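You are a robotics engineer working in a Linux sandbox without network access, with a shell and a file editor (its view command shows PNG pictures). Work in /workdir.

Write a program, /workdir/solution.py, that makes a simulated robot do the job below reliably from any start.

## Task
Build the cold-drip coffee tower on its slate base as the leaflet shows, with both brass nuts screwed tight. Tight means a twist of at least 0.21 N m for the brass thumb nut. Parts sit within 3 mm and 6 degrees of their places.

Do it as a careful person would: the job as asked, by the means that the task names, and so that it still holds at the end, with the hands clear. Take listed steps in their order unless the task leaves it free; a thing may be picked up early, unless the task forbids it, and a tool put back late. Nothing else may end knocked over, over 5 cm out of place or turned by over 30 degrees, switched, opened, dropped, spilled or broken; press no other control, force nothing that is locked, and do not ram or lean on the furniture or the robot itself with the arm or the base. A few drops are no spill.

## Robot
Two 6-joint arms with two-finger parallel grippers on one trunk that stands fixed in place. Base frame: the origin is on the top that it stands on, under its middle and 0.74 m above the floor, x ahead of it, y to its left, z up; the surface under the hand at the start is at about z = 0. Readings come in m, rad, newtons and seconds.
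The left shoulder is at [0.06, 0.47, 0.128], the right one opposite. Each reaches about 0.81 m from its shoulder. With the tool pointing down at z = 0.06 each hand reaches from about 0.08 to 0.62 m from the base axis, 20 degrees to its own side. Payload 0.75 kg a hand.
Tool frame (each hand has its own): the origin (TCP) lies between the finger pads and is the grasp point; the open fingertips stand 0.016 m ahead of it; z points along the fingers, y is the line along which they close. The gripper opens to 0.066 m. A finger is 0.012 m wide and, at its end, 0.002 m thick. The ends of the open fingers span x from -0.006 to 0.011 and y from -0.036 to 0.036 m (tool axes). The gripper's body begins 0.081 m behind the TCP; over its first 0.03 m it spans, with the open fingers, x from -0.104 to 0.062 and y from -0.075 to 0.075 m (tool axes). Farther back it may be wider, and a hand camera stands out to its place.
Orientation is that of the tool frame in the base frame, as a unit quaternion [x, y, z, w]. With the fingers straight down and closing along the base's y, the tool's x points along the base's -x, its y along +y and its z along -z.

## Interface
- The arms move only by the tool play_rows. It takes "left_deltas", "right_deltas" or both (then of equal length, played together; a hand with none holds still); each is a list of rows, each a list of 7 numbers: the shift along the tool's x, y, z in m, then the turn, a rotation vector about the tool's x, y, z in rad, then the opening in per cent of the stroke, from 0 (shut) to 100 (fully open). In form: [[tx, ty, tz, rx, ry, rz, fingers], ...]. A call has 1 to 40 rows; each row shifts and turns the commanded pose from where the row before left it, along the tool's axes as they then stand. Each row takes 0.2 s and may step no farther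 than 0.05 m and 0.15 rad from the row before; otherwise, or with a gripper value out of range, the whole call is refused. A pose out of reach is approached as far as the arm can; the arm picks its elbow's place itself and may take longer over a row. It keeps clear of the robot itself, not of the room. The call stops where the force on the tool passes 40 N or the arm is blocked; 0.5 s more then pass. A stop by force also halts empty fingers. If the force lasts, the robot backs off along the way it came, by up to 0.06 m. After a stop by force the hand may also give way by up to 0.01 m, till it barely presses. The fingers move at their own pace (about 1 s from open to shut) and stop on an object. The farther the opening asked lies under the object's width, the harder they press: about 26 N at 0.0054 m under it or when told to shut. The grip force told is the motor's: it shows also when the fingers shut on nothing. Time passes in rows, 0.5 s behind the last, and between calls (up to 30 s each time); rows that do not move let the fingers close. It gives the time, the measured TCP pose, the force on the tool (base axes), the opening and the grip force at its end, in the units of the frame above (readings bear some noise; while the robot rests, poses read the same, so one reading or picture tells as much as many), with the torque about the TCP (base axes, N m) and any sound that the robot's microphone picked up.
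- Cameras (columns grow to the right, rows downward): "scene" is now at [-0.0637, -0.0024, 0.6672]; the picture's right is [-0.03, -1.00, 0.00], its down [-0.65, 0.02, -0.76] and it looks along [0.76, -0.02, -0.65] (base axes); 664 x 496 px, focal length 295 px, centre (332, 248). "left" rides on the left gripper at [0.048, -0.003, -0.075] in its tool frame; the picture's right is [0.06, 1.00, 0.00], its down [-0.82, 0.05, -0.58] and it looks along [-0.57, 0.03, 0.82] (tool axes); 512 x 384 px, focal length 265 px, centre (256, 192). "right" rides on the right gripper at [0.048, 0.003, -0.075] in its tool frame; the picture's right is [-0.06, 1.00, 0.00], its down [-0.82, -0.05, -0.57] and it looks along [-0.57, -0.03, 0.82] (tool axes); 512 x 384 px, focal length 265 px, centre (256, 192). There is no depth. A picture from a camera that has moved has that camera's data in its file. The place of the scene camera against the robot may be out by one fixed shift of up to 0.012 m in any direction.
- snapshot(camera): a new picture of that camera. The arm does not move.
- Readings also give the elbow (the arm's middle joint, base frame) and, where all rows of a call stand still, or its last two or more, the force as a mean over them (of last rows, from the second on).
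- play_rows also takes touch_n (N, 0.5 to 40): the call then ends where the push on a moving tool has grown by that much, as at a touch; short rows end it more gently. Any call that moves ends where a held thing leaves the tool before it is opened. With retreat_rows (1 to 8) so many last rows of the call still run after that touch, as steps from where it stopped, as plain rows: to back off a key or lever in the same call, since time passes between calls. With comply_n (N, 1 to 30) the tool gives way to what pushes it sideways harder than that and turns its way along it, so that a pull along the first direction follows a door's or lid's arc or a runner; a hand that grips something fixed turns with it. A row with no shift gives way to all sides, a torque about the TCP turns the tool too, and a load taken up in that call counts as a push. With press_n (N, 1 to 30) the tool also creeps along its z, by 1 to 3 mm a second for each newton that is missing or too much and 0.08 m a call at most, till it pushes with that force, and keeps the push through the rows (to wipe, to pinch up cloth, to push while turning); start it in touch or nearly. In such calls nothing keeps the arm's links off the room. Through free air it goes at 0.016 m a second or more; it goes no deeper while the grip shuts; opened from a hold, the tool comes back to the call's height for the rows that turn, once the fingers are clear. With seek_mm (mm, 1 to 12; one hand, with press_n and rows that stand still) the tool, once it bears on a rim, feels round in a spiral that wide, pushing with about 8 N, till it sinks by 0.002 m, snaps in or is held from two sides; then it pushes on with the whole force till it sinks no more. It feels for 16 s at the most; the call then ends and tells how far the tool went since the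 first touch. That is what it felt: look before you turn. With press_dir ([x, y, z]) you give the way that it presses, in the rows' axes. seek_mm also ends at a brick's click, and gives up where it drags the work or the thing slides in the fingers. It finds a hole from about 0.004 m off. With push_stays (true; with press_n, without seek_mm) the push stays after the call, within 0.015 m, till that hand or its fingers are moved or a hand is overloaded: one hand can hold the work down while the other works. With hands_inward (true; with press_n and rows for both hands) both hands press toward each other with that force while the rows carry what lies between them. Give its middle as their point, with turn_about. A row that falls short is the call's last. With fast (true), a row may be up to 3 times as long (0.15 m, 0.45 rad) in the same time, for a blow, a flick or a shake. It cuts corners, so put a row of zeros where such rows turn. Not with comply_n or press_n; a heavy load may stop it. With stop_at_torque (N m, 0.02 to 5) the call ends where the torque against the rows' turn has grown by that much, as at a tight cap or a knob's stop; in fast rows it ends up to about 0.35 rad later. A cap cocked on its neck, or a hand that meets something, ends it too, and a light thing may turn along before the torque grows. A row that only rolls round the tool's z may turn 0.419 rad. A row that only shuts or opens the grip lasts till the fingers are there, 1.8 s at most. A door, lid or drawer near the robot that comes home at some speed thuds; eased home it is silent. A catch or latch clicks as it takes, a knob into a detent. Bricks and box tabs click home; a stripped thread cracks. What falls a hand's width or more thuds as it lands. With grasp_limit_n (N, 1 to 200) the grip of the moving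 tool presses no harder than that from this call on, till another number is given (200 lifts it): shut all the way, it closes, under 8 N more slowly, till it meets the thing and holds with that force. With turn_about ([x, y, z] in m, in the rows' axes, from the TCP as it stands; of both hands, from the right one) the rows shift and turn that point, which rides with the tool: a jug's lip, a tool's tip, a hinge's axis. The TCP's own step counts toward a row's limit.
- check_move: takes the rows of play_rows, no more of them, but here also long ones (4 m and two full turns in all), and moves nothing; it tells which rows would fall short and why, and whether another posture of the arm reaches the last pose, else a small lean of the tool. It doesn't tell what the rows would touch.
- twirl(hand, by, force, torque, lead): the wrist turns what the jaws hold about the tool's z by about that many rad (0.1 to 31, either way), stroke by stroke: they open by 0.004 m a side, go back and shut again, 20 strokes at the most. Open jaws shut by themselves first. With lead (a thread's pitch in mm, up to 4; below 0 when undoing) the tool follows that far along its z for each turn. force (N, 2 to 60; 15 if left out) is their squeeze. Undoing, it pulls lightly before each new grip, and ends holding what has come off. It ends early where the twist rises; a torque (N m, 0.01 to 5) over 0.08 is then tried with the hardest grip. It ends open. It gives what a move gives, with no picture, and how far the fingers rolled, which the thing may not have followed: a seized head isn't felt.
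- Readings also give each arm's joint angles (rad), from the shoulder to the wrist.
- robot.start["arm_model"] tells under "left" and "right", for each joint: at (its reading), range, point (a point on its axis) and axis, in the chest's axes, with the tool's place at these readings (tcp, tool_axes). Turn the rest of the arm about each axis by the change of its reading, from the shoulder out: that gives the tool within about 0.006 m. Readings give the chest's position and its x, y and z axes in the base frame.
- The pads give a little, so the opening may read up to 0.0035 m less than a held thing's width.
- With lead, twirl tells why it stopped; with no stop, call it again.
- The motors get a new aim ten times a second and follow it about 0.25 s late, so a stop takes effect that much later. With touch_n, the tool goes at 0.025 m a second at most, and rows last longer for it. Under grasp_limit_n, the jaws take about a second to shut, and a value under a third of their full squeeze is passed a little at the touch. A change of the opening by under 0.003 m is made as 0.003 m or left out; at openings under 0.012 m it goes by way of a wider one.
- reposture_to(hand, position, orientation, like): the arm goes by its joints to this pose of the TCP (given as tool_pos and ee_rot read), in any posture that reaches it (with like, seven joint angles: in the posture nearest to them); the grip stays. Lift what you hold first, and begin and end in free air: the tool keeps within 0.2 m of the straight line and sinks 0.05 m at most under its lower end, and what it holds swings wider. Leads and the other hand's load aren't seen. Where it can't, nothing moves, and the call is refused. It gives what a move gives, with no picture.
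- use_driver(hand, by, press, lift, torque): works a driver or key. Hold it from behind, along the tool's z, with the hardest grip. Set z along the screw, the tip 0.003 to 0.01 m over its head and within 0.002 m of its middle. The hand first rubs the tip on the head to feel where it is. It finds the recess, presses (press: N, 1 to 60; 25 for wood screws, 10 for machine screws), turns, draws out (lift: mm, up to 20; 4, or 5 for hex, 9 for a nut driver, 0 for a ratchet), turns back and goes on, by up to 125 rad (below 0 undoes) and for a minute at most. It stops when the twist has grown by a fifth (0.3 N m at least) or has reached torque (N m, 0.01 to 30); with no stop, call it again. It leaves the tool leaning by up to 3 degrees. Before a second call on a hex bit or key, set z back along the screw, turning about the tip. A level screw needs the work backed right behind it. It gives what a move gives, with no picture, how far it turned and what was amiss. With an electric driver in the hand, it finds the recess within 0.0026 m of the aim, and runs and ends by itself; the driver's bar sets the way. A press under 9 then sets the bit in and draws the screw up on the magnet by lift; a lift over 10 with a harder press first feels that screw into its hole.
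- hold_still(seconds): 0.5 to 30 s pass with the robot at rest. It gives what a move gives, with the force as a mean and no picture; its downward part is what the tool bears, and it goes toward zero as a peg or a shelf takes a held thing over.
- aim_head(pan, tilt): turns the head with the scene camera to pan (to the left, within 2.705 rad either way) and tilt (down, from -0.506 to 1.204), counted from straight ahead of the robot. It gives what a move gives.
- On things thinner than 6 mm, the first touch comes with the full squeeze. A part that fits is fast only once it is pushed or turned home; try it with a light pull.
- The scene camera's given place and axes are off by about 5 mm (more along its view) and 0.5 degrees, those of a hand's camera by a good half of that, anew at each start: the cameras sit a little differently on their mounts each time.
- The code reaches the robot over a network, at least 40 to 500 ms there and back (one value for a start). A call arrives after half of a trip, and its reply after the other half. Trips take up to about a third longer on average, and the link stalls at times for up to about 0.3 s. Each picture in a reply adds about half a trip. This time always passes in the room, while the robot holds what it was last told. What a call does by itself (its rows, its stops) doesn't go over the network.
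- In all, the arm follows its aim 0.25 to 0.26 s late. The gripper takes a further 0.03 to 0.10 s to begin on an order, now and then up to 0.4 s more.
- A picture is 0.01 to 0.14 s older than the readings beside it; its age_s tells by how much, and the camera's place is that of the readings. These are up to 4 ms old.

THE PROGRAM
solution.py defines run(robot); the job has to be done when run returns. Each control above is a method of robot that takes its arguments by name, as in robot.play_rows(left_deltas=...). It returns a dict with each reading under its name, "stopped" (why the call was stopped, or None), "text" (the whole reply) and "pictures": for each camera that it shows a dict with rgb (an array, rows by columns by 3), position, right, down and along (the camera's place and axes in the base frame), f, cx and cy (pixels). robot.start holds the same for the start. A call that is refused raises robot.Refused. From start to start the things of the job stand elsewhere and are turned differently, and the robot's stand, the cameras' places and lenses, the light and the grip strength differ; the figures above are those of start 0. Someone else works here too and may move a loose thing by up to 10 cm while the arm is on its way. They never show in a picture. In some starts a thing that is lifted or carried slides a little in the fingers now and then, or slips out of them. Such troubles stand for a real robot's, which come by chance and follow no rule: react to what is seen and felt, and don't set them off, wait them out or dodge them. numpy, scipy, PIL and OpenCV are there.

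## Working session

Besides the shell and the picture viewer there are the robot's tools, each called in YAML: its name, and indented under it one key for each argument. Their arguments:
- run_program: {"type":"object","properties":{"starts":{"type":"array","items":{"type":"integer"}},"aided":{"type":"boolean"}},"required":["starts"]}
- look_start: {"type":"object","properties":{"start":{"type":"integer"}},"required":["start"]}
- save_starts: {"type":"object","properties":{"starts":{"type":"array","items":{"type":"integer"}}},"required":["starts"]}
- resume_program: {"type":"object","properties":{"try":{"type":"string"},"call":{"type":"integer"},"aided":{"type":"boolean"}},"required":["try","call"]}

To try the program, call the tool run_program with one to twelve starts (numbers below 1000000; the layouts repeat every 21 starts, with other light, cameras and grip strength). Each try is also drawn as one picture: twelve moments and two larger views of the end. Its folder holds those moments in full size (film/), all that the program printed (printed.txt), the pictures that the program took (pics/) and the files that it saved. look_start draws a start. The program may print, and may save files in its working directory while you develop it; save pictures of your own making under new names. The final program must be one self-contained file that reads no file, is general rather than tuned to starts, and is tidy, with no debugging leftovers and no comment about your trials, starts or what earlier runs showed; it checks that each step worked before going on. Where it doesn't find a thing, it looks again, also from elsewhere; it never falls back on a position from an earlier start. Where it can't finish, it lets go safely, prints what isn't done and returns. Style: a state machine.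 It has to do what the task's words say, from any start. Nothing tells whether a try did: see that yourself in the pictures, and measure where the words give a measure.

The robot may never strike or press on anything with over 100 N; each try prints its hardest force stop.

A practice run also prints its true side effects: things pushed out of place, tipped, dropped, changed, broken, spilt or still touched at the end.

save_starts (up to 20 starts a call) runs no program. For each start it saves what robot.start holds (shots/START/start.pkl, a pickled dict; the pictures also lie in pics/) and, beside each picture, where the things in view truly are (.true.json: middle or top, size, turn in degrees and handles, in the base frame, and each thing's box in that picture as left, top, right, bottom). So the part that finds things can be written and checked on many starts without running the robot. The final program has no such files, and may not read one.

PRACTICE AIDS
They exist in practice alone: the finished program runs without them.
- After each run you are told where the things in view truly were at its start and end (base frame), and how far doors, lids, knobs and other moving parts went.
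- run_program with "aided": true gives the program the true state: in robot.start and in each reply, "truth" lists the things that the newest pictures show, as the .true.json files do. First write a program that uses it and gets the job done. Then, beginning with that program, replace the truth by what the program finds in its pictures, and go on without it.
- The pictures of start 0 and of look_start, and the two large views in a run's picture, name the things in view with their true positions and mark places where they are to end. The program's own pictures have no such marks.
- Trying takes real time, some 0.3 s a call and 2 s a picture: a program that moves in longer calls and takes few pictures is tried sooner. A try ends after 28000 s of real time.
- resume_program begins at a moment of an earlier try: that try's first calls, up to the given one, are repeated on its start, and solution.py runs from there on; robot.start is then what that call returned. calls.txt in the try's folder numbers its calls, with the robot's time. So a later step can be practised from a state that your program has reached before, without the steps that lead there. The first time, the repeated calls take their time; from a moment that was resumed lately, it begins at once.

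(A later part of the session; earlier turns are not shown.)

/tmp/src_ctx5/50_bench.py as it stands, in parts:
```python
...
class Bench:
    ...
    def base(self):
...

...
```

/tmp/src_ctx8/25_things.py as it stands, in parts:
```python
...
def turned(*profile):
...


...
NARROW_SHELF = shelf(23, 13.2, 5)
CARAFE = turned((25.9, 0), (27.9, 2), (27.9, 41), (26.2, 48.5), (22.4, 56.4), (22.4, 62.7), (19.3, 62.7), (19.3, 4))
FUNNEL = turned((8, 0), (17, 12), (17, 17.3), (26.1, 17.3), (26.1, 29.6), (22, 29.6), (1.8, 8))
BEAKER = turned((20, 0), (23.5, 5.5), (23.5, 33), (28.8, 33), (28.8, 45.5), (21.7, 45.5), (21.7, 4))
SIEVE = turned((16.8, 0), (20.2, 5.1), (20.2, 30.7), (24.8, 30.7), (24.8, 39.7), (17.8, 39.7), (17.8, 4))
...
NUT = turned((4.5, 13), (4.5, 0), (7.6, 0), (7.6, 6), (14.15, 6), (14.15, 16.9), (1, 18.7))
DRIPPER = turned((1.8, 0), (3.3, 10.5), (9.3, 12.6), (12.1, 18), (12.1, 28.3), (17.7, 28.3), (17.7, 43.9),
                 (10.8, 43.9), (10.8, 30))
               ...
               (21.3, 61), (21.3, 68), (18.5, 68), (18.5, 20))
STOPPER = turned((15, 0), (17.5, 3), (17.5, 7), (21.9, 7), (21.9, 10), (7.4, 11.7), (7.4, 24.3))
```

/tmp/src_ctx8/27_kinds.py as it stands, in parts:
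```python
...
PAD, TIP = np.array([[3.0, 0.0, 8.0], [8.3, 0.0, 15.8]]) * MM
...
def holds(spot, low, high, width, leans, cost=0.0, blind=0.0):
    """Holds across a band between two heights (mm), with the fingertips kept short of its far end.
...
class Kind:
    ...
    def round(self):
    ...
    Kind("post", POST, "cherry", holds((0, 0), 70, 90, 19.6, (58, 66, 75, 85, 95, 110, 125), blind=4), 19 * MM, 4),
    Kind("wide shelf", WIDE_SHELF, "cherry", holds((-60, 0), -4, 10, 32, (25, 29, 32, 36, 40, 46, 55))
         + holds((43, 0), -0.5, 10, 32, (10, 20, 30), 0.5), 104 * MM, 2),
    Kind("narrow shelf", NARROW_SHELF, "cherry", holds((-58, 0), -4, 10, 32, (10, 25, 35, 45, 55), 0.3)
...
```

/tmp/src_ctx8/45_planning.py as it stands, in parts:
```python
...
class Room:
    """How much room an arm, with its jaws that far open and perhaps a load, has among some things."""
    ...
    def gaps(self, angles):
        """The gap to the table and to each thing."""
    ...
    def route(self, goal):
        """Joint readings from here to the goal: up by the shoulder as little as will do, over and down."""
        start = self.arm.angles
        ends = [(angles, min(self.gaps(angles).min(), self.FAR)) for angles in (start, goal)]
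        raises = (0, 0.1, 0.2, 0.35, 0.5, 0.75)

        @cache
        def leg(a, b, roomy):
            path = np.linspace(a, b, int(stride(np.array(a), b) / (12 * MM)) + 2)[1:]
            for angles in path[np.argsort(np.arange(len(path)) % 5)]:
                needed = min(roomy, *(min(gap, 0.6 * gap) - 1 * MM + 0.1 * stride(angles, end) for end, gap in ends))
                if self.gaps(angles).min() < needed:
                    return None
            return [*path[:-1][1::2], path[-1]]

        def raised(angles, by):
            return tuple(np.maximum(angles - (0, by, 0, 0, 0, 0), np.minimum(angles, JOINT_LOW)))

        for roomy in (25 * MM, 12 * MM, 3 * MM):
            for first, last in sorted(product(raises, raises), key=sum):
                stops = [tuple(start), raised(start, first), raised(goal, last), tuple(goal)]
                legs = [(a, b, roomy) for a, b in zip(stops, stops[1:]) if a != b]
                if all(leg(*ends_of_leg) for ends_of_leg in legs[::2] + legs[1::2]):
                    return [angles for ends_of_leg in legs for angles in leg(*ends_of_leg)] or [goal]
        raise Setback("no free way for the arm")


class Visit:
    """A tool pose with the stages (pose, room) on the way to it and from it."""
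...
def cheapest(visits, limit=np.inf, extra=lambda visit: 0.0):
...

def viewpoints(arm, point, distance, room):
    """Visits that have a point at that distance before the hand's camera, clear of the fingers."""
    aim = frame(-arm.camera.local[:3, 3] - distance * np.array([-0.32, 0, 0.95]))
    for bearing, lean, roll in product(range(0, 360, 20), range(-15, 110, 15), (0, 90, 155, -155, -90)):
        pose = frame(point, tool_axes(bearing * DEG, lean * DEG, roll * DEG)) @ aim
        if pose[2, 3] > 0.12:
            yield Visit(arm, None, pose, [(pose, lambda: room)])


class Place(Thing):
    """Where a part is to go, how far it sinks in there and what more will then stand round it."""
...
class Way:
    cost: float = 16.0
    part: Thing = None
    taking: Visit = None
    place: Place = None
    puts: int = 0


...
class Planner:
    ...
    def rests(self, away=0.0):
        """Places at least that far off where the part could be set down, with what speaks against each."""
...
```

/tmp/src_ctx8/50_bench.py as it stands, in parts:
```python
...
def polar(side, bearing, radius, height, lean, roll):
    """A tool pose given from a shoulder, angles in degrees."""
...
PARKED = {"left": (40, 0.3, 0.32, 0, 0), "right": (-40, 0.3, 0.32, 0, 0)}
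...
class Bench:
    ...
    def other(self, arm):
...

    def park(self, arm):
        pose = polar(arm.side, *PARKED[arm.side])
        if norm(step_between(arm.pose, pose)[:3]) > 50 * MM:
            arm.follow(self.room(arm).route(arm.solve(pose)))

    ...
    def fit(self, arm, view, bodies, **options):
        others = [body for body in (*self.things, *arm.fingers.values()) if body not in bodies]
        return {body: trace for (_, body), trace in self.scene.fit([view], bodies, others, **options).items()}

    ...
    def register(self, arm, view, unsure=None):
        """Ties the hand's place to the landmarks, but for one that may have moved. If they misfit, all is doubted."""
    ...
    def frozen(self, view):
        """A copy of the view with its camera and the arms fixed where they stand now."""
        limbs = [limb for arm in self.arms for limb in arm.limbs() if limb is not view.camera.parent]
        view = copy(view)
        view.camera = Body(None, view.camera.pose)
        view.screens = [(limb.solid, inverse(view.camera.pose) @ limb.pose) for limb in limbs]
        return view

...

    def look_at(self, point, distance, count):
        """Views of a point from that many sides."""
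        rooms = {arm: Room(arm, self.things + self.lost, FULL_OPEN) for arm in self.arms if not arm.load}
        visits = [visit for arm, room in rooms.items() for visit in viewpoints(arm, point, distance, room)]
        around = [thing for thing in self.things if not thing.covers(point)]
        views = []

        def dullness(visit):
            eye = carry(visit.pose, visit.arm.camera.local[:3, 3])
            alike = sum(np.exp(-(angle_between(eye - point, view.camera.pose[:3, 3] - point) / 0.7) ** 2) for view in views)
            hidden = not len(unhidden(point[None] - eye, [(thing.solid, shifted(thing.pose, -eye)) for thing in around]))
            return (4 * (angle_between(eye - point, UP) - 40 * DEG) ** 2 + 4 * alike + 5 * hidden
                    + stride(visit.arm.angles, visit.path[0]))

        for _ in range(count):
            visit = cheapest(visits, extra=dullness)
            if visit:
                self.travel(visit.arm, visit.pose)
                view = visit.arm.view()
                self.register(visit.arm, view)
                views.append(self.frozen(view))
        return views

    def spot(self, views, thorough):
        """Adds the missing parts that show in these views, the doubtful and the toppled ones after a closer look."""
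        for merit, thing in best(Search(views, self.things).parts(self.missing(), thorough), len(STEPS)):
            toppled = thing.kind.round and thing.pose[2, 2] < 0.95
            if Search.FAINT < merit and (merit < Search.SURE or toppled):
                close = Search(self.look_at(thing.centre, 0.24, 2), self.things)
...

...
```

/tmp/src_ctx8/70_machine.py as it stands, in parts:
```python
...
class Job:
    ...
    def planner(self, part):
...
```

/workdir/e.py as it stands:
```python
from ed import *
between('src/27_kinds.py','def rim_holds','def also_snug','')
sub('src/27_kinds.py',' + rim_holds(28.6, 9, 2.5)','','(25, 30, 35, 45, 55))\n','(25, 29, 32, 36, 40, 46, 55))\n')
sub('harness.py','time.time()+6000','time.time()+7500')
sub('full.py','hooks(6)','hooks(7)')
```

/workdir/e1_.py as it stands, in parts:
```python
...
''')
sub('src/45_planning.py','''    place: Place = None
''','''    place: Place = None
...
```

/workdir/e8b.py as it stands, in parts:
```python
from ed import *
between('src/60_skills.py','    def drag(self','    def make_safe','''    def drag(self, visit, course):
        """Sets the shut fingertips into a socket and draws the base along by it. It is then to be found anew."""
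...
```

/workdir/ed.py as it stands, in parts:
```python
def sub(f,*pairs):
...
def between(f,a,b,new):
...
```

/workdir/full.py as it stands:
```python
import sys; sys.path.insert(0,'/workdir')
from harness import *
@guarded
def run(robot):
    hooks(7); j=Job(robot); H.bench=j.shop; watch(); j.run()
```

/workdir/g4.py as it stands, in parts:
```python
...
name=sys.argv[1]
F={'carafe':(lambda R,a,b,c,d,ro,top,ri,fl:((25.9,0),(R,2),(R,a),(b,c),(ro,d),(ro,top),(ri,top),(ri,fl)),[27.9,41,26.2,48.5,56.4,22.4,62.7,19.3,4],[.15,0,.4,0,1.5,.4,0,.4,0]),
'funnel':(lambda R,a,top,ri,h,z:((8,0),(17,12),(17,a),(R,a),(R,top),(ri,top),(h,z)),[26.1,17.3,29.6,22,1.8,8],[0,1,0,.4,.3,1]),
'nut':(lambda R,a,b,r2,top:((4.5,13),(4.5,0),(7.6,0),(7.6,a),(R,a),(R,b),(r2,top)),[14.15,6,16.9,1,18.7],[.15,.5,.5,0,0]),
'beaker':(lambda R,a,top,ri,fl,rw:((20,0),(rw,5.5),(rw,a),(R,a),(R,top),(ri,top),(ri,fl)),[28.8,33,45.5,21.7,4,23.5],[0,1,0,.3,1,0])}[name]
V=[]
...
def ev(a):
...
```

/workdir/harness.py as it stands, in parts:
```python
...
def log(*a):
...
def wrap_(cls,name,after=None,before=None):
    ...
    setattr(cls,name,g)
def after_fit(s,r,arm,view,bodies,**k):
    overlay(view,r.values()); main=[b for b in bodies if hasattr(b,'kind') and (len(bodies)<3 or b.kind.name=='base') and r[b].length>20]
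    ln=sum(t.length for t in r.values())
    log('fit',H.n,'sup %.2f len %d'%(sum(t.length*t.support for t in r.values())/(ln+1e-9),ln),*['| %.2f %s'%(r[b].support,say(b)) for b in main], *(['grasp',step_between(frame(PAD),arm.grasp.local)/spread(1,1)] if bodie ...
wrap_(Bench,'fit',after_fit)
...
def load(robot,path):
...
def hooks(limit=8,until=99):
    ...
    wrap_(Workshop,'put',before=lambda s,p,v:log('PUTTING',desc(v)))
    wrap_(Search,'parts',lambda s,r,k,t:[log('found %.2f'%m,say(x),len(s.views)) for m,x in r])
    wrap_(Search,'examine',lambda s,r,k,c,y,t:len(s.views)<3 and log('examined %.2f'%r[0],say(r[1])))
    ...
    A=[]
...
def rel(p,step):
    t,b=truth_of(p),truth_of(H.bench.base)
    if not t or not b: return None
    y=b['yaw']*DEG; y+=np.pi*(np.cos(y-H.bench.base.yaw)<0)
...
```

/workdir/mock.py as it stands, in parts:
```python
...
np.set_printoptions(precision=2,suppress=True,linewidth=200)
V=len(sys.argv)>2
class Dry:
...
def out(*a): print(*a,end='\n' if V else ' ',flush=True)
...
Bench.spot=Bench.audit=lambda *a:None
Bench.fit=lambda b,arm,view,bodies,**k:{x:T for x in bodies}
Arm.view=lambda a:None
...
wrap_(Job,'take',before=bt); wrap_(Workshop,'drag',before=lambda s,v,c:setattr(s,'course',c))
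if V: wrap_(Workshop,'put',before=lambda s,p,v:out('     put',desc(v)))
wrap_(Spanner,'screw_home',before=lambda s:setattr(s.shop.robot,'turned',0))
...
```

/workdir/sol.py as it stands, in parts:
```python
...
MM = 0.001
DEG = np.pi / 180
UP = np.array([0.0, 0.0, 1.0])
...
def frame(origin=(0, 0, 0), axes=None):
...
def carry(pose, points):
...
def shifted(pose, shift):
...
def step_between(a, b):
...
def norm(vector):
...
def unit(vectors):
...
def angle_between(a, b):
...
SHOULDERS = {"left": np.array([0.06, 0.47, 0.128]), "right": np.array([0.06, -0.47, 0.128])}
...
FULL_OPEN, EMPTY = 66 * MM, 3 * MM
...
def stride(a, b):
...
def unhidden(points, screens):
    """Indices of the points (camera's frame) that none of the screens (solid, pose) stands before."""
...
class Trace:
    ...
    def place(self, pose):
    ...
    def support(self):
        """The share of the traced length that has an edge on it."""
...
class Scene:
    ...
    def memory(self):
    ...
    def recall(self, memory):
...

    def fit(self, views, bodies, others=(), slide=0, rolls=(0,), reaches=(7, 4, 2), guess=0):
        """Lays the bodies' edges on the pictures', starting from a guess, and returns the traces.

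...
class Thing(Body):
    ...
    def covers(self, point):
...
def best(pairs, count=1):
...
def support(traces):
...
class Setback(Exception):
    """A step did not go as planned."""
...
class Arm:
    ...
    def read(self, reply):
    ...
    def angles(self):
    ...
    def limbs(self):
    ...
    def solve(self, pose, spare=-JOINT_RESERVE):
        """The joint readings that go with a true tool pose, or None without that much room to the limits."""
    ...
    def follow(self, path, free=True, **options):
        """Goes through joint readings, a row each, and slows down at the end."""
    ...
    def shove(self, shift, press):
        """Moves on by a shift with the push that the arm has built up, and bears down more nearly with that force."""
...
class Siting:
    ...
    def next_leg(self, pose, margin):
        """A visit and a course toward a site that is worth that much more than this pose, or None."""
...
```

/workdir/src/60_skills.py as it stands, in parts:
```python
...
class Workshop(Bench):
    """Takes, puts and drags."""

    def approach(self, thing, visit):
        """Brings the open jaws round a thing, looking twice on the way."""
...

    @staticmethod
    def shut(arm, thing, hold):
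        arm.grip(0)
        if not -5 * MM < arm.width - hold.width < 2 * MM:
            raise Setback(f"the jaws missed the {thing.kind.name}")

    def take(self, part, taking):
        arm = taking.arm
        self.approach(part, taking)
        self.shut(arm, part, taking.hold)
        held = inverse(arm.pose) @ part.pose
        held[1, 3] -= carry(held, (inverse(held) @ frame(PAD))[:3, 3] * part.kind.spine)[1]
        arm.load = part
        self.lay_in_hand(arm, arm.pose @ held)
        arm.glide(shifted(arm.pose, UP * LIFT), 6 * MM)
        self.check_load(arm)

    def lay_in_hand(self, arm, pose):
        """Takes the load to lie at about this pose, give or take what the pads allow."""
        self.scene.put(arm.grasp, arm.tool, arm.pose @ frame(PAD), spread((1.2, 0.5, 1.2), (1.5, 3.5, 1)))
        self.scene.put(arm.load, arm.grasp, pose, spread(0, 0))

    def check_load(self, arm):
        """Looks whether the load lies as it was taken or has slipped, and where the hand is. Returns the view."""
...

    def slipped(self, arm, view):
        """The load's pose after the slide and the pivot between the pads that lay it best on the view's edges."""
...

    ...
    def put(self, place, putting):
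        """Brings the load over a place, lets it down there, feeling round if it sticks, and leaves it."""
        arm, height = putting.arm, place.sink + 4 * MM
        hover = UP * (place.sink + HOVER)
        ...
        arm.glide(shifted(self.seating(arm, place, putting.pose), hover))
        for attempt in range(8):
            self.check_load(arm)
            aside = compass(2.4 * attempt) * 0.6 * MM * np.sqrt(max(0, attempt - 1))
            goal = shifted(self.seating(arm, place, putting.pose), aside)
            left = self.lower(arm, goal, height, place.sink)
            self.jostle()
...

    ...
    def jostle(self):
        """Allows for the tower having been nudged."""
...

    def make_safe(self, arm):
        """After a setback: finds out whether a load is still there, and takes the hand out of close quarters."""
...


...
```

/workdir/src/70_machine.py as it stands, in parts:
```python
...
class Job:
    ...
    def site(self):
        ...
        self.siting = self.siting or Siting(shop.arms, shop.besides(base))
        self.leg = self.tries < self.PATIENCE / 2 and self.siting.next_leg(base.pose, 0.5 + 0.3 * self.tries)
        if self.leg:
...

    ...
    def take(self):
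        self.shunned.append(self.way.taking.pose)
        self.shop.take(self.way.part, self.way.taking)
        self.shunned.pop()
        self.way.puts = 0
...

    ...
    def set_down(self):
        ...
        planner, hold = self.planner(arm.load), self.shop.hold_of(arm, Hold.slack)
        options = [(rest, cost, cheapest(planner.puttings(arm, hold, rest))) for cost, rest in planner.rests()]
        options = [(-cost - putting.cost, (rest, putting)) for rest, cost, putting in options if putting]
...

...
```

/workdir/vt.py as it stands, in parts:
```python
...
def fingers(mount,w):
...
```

View /workdir/v/a.png

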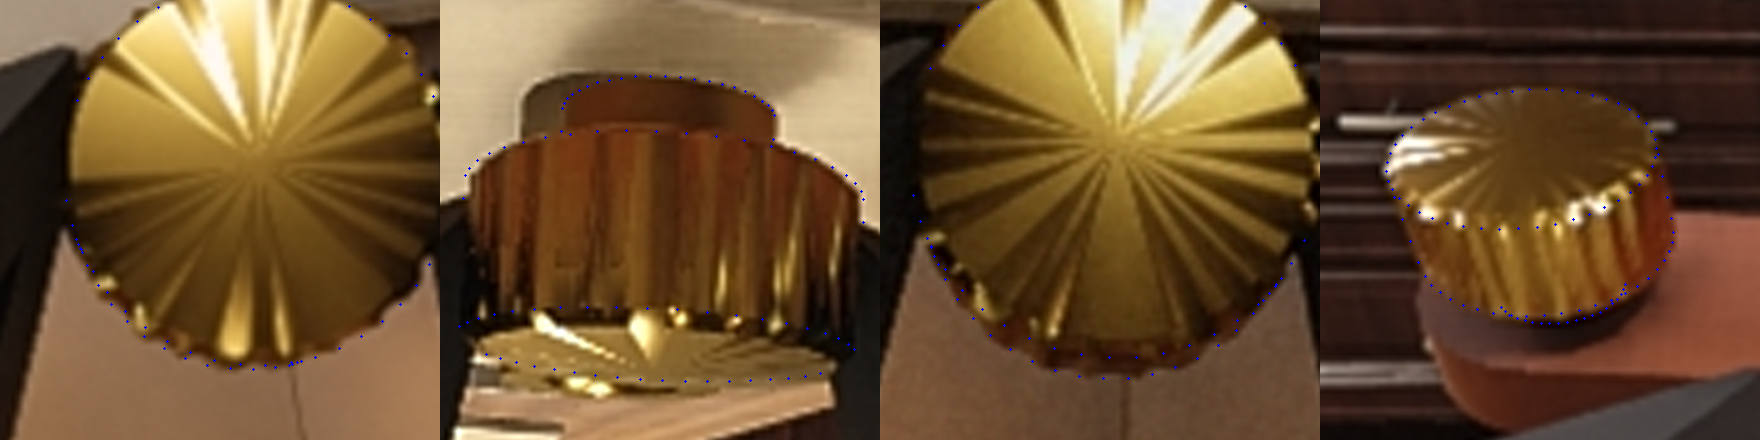

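```bash
cd /workdir && export OMP_NUM_THREADS=1; python3 - <<'E'
from ed import *
between('g4.py',"'nut':","'beaker'","'nut':(lambda R,a,b,r2,top,rb:((4.5,13),(4.5,0),(rb,0),(rb,a),(R,a),(R,b),(r2,top)),[14,6,17,13,18,9],[0,.5,.4,.2,0,.3]),\n")
sub('g4.py',"[27.9,41,26.2,48.5,56.4,22.4,62.7,19.3,4],[.15,0,.4,0,1.5,.4,0,.4,0]","[28,41,25.6,48.5,55,21.6,62.7,19.7,4],[0,0,.4,0,1,.2,0,.2,0]")
E
python3 g4.py nut & python3 g4.py carafe; wait; grep -n "creased" src/20_solids.py
```

```text
nut [0.028, 0.028, 0.018]
[14.  6. 17. 13. 18.  9.] 0.612 tilt [-0.2  1.2  3.  -2.3 -0.6  0.2  2.5 -3.5] z [ 1.6 -0.4  1.3 -0.3  0.2  0.4  0.2  0.7]
carafe [0.056, 0.056, 0.063]
[28.  41.  25.6 48.5 55.  21.6 62.7 19.7  4. ] 0.741 tilt [ 1.1 -0.3  0.5 -0.4  0.6 -0.5 -0.2  0.3 -0.3 -0.6  0.8  0.3  0.3  0.6 -0.3 -0.5] z [ 0.3 -0.4  0.7  0.7  0.8  0.9  0.4 -0.2  0.6  0.2  0.9 -0.1  0.3  0.6 -0.1 -0.2]
[14.   6.  15.  14.2 18.   9. ] 0.714 tilt [ 3.1  0.5  4.4 -0.4  5.3 -4.1  5.5 -1.6] z [-0.6 -2.5 -1.4 -3.2 -1.2 -1.9 -3.7 -2.6]
[28.  41.  25.2 48.5 55.  21.4 62.7 19.5  4. ] 0.744 tilt [ 1.4  0.   0.9  0.3  0.9 -0.4 -0.3  0.5 -0.4 -0.3  1.6  1.   0.2  0.6 -0.6 -0.2] z [1.1 0.3 1.4 1.5 0.8 0.9 1.  0.5 1.3 0.9 1.5 0.6 0.7 1.1 0.6 0.4]
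123:        self.creased = (self.edges[:, 6:9] * self.edges[:, 9:12]).sum(1) < self.CREASE
164:        shows = (front_a != front_b) | (self.creased & front_a)
```

```bash
cd /workdir && export OMP_NUM_THREADS=1; sed '/^for it in range/,$d' g4.py > g5.py; cat >> g5.py <<'E'
for a in ([14,6,15,13.3,18,9],[14,6,15,13.6,18,9],[14,6,14,13.3,18,9],[14,6,14,13.1,18,9],[13.8,6,15,13.3,18,9],[13.8,6,15,13.3,17.6,9]): o=ev(a); pr()
E
python3 g5.py nut; grep -n "CREASE =" src/20_solids.py
```

```text
nut [0.028, 0.028, 0.018]
[14.  6. 17. 13. 18.  9.] 0.612 tilt [-0.2  1.2  3.  -2.3 -0.6  0.2  2.5 -3.5] z [ 1.6 -0.4  1.3 -0.3  0.2  0.4  0.2  0.7]
[14, 6, 15, 13.3, 18, 9] 0.689 tilt [ 0.4  3.7  4.2 -0.4  0.4 -1.7  8.9 -2.6] z [ 1.   1.1  0.1  0.4 -0.1 -0.1  0.9 -0.3]
[14, 6, 15, 13.6, 18, 9] 0.687 tilt [ 2.4  0.6  4.8 -1.   1.8 -3.5  8.1 -3.9] z [-0.1  0.2 -1.  -0.7 -1.5 -1.4 -0.3 -1.7]
[14, 6, 14, 13.3, 18, 9] 0.694 tilt [ 0.4  4.7  3.9  0.4  0.9 -1.5  8.8 -2.3] z [ 1.   1.7  0.2  1.1 -0.2 -0.2  1.4 -0.8]
[14, 6, 14, 13.1, 18, 9] 0.687 tilt [-0.3  6.8  3.9 -0.2 -0.6 -0.3  8.6 -2.7] z [1.9 1.8 1.3 1.5 0.7 0.9 1.9 2.3]
[13.8, 6, 15, 13.3, 18, 9] 0.691 tilt [ 1.6  2.8  4.6 -0.   1.8 -2.9  7.8 -3.2] z [ 1.   1.9  0.4  1.4 -0.  -0.1  1.4 -1. ]
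[13.8, 6, 15, 13.3, 17.6, 9] 0.693 tilt [ 2.   3.9  4.6 -0.2  2.1 -3.1  8.6 -1.5] z [ 1.3  2.   0.6  1.7  0.3  0.1  1.4 -0.7]
114:    CREASE = np.cos(42 * DEG)
```

```bash
cd /workdir && export OMP_NUM_THREADS=1; cat > e8c.py <<'E'
from ed import *
import re
between('src/25_things.py','CARAFE =','BEAKER =','''CARAFE = turned((25.9, 0), (28, 2), (28, 41), (25.6, 48.5), (21.6, 55), (21.6, 62.7), (19.7, 62.7), (19.7, 4))
FUNNEL = turned((8, 0), (17, 12), (17, 15.3), (26.1, 15.3), (26.1, 29.6), (23.2, 29.6), (1.8, 8))
''')
between('src/25_things.py','NUT =','DRIPPER =','NUT = turned((4.5, 13), (4.5, 0), (9, 0), (9, 6), (14, 6), (14, 15), (13.3, 18))\n')
between('src/25_things.py','GLOBE =','STOPPER =','''GLOBE = turned((7.3, 0), (9, 2.1), (9, 11.8), (20.3, 14.9), (27.3, 25.2), (28, 34.2), (28, 43.1), (26.7, 51.8),
               (20.4, 63), (20.4, 68), (17.9, 68), (2.2, 15))
''')
sub('src/27_kinds.py','''holds((-60, 0), -4, 10, 32, (25, 29, 32, 36, 40, 46, 55))
         + holds(''','''holds((-60, 0), -4, 10, 32, (25, 29, 32, 36, 40, 45))
         + holds((-60, 0), -4, 10, 32, (52,), blind=2) + holds(''')
for f in ('src/50_bench.py','src/60_skills.py'):
    s=open(f).read(); s=re.sub(r'(fit|fit_widely)\((self\.)?arm, ',r'\1(',s); s=re.sub(r'(fit|fit_widely)\(self, arm, ',r'\1(self, ',s); open(f,'w').write(s)
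sub('src/50_bench.py','''        others = [body for body in (*self.things, *arm.fingers.values()) if body not in bodies]
''','''        others = [body for body in self.things + self.limbs_in(view) if body not in bodies]
''','''    def fit(self, view''','''    def limbs_in(self, view):
        return [limb for arm in self.arms for limb in arm.limbs() if limb is not view.camera.parent]

    def fit(self, view''','''        limbs = [limb for arm in self.arms for limb in arm.limbs() if limb is not view.camera.parent]
        view = copy(view)
''','''        limbs, view = self.limbs_in(view), copy(view)
''')
between('src/50_bench.py','    def look_at','    def spot','''    def vantage(self, rooms, point, distance, dullness):
        """The visit in one of these rooms that sees a point best. Dullness rates the direction from there to the camera."""
        around = [thing for thing in self.things if not thing.covers(point)]
        around += [limb for arm in self.arms if arm.load for limb in arm.limbs()]

        def drawback(visit):
            eye = carry(visit.pose, visit.arm.camera.local[:3, 3])
            hidden = not len(unhidden(point[None] - eye, [(body.solid, shifted(body.pose, -eye)) for body in around]))
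            return dullness(unit(eye - point)) + 5 * hidden + stride(visit.arm.angles, visit.path[0])

        return cheapest([visit for room in rooms for visit in viewpoints(room, point, distance)], extra=drawback)

    def look_at(self, point, distance, count):
        """Views of a point from that many sides."""
        rooms = [Room(arm, self.things + self.lost, FULL_OPEN) for arm in self.arms if not arm.load]
        views = []

        def dullness(side):
            alike = sum(np.exp(-(angle_between(side, view.camera.pose[:3, 3] - point) / 0.7) ** 2) for view in views)
            return 4 * (angle_between(side, UP) - 40 * DEG) ** 2 + 4 * alike

        for _ in range(count):
            visit = self.vantage(rooms, point, distance, dullness)
            if visit:
                self.travel(visit.arm, visit.pose)
                view = visit.arm.view()
                self.register(visit.arm, view)
                views.append(self.frozen(view))
        return views

    def post_lookout(self, arm, point):
        """Brings the other hand to where it sees this one's load from the side, and returns its arm if it gets there."""
        room, across = self.room(self.other(arm)), arm.pose[:3, 1]
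        visit = self.vantage([room], point, 0.24, lambda side: 8 * (1 - abs(side @ across)) + 6 * (side[2] - 0.35) ** 2)
        route = visit and room.route(visit.path[0])
        if not route:
            return None
        room.arm.follow(route)
        return room.arm

''')
sub('src/45_planning.py','def viewpoints(arm, point, distance, room):','def viewpoints(room, point, distance):','frame(-arm.camera.local','frame(-room.arm.camera.local','yield Visit(arm, None, pose','yield Visit(room.arm, None, pose',
'''        raise Setback("no free way for the arm")''','        return None','"""Joint readings from here to the goal: up by the shoulder as little as will do, over and down."""','"""Joint readings from here to the goal, if there is a way: up by the shoulder as little as will do, over and down."""')
between('src/50_bench.py','    def park(','    def limbs_in','''    def move(self, arm, pose):
        goal = arm.solve(pose)
        route = goal is not None and self.room(arm).route(goal)
        if not route:
            raise Setback(f"there is no free way for the {arm.side} arm")
        arm.follow(route)

    def park(self, arm):
        pose = polar(arm.side, *PARKED[arm.side])
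        if norm(step_between(arm.pose, pose)[:3]) > 50 * MM:
            self.move(arm, pose)

    def travel(self, arm, pose):
        """Parks the other arm and brings this one to a pose, its jaws open unless it has a load."""
        self.park(self.other(arm))
        arm.opening = 0 if arm.load else FULL_OPEN
        self.move(arm, pose)

''')
between('src/60_skills.py','    def check_load','    def slipped','''    def check_load(self, arm, lookout=None):
        """Looks how the load lies and where the hand is, also through a lookout's camera. Returns the hand's view."""
        view = arm.view()
        self.fit_load(arm, view)
        self.register(arm, view)
        if lookout:
            side_view = lookout.view()
            self.jostle()
            self.register(lookout, side_view)
            self.fit_load(arm, side_view)
        return view

    def fit_load(self, arm, view):
        """Takes the load to lie about as it did, unless it fits clearly better as slipped."""
        part, before, outcomes = arm.load, self.scene.memory(), []
        for handicap, passes, pose in ((0, 1, arm.pose @ frame(PAD) @ part.local), (0.11, 2, self.slipped(arm, view))):
            self.scene.recall(before)
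            for _ in range(passes):
                self.lay_in_hand(arm, pose)
                trace = self.fit(view, [part], reaches=(12, 7, 4, 2))[part]
                pose = part.pose
            outcomes.append((support([trace]) - handicap, self.scene.memory()))
        self.scene.recall(best(outcomes)[0][1])

''')
sub('src/60_skills.py','''        for attempt in range(8):
            self.check_load(arm)
''','''        for attempt in range(8):
            if attempt == self.UNWATCHED:
                lookout = self.post_lookout(arm, place.pose[:3, 3] + hover)
            self.check_load(arm, lookout)
''','arm, height = putting.arm, place.sink + 4 * MM','arm, height, lookout = putting.arm, place.sink + 4 * MM, None',
'''    """Takes, puts and drags."""
''','''    """Takes, puts and drags."""
    UNWATCHED = 1  # so many tries at putting a part go without the other hand looking on
''')
between('src/60_skills.py','    @staticmethod\n    def tow','    def make_safe','''    @staticmethod
    def tow(arm, course):
        """Takes the fingertips along a course. Where the waist is too weak, they work in and out, and the base creeps."""
        floor, side = carry(arm.pose, TIP)[2], 1
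        for _ in range(len(course) + 12):
            tip = carry(arm.pose, TIP)
            ahead = (course - tip) * (1, 1, 0)
            nearest = np.linalg.norm(ahead, axis=1).argmin()
            if nearest == len(course) - 1 or norm(ahead[nearest]) > 22 * MM or abs(tip[2] - floor) > 3.3 * MM:
                return
            outward = unit((tip - SHOULDERS[arm.side]) * (1, 1, 0))
            way = unit(ahead[min(nearest + 3, len(course) - 1)])
            if abs(arm.aim[0] - arm.angles[0]) > 0.8 * arm.WAIST_LEAD:
                side = -side if -side * ahead[nearest] @ outward > 4 * MM else side
                way += outward * (side - way @ outward)
            else:
                side = 1 if way @ outward > 0 else -1
            arm.shove(way * min(norm(ahead[-1]) + 5 * MM, 15 * MM), 7 + 2 * max(0, tip[2] - floor) / MM)

''')
sub('src/70_machine.py','self.tries < self.PATIENCE / 2 and self.siting.next_leg(base.pose, 0.5 + 0.3 * self.tries)','self.tries < self.PATIENCE - 3 and self.siting.next_leg(base.pose, 0.5 + 0.25 * self.tries)',
'''        self.shunned.append(self.way.taking.pose)
''','''        self.shunned.append(self.way.taking.pose)
        self.way.source = Place(self.way.part.kind, self.way.part.pose, 8 * MM)
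''','for cost, rest in planner.rests()]','\n                   for cost, rest in (*planner.rests(), (3.0, self.way.source))]')
sub('src/70_machine.py',') \n',')\n')
sub('src/45_planning.py','''    place: Place = None
''','''    place: Place = None
    source: Place = None
''')
sub('harness.py','def after_fit(s,r,arm,view,bodies,**k):','def after_fit(s,r,view,bodies,**k):\n    arm=next((a for a in s.arms if a.load),s.arms[0])',"['grasp',step","['grasp'+' SIDE'*(view.camera is not arm.camera),step")
sub('harness.py',"    wrap_(Search,'parts'","    wrap_(Bench,'post_lookout',lambda s,r,a,p:log('LOOKOUT',r and (unit(r.camera.pose[:3,3]-p)@a.pose[:3,1]).round(2),r and unit(r.camera.pose[:3,3]-p)[2].round(2)))\n    wrap_(Search,'parts'")
sub('mock.py','lambda b,arm,view,bodies','lambda b,view,bodies',"if V: wrap_","if 'look' in sys.argv: Workshop.UNWATCHED=0; wrap_(Bench,'post_lookout',lambda s,r,a,p:out('[%s]'%(r and '%.1f %.1f %d'%(unit(r.camera.pose[:3,3]-p)@a.pose[:3,1],unit(r.camera.pose[:3,3]-p)[2],1e3*s.room(r).gaps(r.angles).min()))))\nif V: wrap_","V=len(sys.argv)>2","V='v' in sys.argv")
E
python3 e8c.py; python3 build.py; (python3 mock.py "[1,12]" look & python3 mock.py "[14,3]" look > /tmp/m2.txt; wait; cat /tmp/m2.txt)
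```

```text
1 pos:r6.8 [-0.9 0.5 15] pos:r5.2 [0.8 0.5 24] car:l4.9 [0.8 0.4 43] fun:r8.1 [-0.8 0.2 31] wid:r4.4 [1.0 0.2 136] bea:l5.0 [0.9 0.4 42] sie:l3.4 [0.9 0.4 42] spr:l2.7 [0.9 0.4 25] nar:r3.7 [1.0 0.2 136] nut:l2.3 [1.0 0.2 30] (l90) nut:l3.3 [0.9 0.2 78] (r138) dri:l2.8 [0.9 0.4 100] glo:l1.8 [1.0 0.2 131] sto:l2.8 [1.0 0.2 38] <The tower is built.> base [ 0.45 -0.  ] 30 sim 1712s cpu 33s
12 pos:r7.5 [-0.8 0.7 21] pos:r7.5 [-0.7 0.7 22] car:l4.4 [0.9 0.4 37] fun:l5.5 [1.0 0.2 54] wid:r3.6 [0.9 0.4 51] bea:l3.3 [1.0 0.2 54] sie:l2.3 [1.0 0.2 55] spr:l4.9 [-1.0 0.2 54] nar:r3.8 [0.9 0.4 52] nut:l2.9 [1.0 0.2 55] (l140) nut:l3.5 [1.0 0.2 28] (r102) dri>REST:l7.4 [None] dri:l4.6 [1.0 0.2 211] glo:l1.6 [1.0 0.2 23] sto:l2.3 [1.0 0.2 106] <The tower is built.> base [0.44 0.05] 88 sim 1783s cpu 41s
14 pos:r5.9 [-0.9 0.4 104] pos:r4.6 [0.7 0.5 61] car:l4.6 [0.9 0.4 29] fun:l6.1 [0.9 0.4 42] wid:r3.4 [1.0 0.2 151] bea:l5.4 [0.9 0.4 42] sie:l3.2 [0.9 0.4 44] spr:l2.7 [0.9 0.4 34] nar:r3.3 [1.0 0.2 151] nut:l2.6 [1.0 0.2 52] (l72) nut:l3.0 [1.0 0.2 3] (r140) dri:l7.5 [-1.0 0.2 18] glo:l2.0 [1.0 0.2 24] sto:l3.0 [1.0 0.2 77] <The tower is built.> base [ 0.45 -0.03] 26 sim 1775s cpu 25s
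3 pos:r5.8 [-0.8 0.4 30] pos:r6.9 [0.8 0.5 55] car:l4.6 [0.7 0.7 5] fun:l5.3 [-0.6 0.7 30] wid:r5.5 [1.0 0.2 181] bea:l5.2 [0.7 0.7 26] sie:l2.4 [0.9 0.4 6] spr:l2.8 [0.9 0.4 10] nar:r5.1 [1.0 0.2 201] nut:l3.2 [1.0 0.2 10] (l78) nut:l5.7 [1.0 0.2 19] (r138) dri:l2.6 [0.9 0.4 24] glo:l5.5 [1.0 0.2 5] sto:l2.8 [1.0 0.2 35] <The tower is built.> base [ 0.43 -0.01] 9 sim 1770s cpu 26s
```

```bash
cd /workdir && export OMP_NUM_THREADS=1; python3 - <<'E'
from ed import *
sub('src/50_bench.py','''        room, across = self.room(self.other(arm)), arm.pose[:3, 1]
        visit = self.vantage([room], point, 0.24, lambda side: 8 * (1 - abs(side @ across)) + 6 * (side[2] - 0.35) ** 2)
        route = visit and room.route(visit.path[0])
        if not route:
            return None
        room.arm.follow(route)
        return room.arm
''','''        lookout, across = self.other(arm), arm.pose[:3, 1]
        room = self.room(lookout)
        room.margins += 20 * MM
        visit = self.vantage([room], point, 0.24, lambda side: 8 * (1 - abs(side @ across)) + 6 * (side[2] - 0.35) ** 2)
        route = visit and self.room(lookout).route(visit.path[0])
        if not route:
            return None
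        lookout.follow(route)
        return lookout
''')
E
python3 build.py; (python3 mock.py "[3]" look site & python3 mock.py "[14]" look site > /tmp/m2.txt; wait; cat /tmp/m2.txt); sed -i 's/hooks(7);/hooks(7); Workshop.UNWATCHED=0;/' full.py; cp full.py solution.py; df -h /workdir | tail -1
```

```text
3 leg leg pos:r6.0 [-0.8 0.4 38] pos:r6.9 [0.8 0.5 51] car:l4.6 [0.5 0.7 45] fun:l5.3 [-0.6 0.5 38] wid:r5.3 [1.0 0.2 193] bea:l5.2 [0.7 0.7 39] sie:l2.4 [0.7 0.7 61] spr:l2.7 [0.7 0.7 65] nar:r5.3 [1.0 0.2 264] nut:l3.1 [0.9 0.2 31] (l78) nut:l5.7 [1.0 0.2 30] (r132) dri:l2.5 [0.8 0.4 74] glo:l5.5 [0.8 0.4 58] sto:l2.8 [1.0 0.2 30] <The tower is built.> base [0.44 0.  ] 11 sim 1818s cpu 68s
14 leg leg leg pos:r4.7 [-0.7 0.7 28] pos:r4.6 [0.8 0.5 52] car:l3.8 [0.7 0.7 25] fun:l5.4 [-0.6 0.5 79] wid:r3.7 [1.0 0.2 152] bea:l5.2 [0.8 0.4 50] sie:l3.1 [0.8 0.4 50] spr:l2.5 [0.9 0.4 33] nar:r3.5 [1.0 0.2 152] nut:l2.0 [1.0 0.2 36] (l96) nut:l2.2 [0.6 0.4 77] (r138) dri:l7.1 [-0.9 0.4 61] glo:l1.7 [0.9 0.4 67] sto:l2.5 [1.0 0.2 47] <The tower is built.> base [0.41 0.  ] 11 sim 1882s cpu 89s
/dev/vda        252G  3.7G   78G   5% /
```

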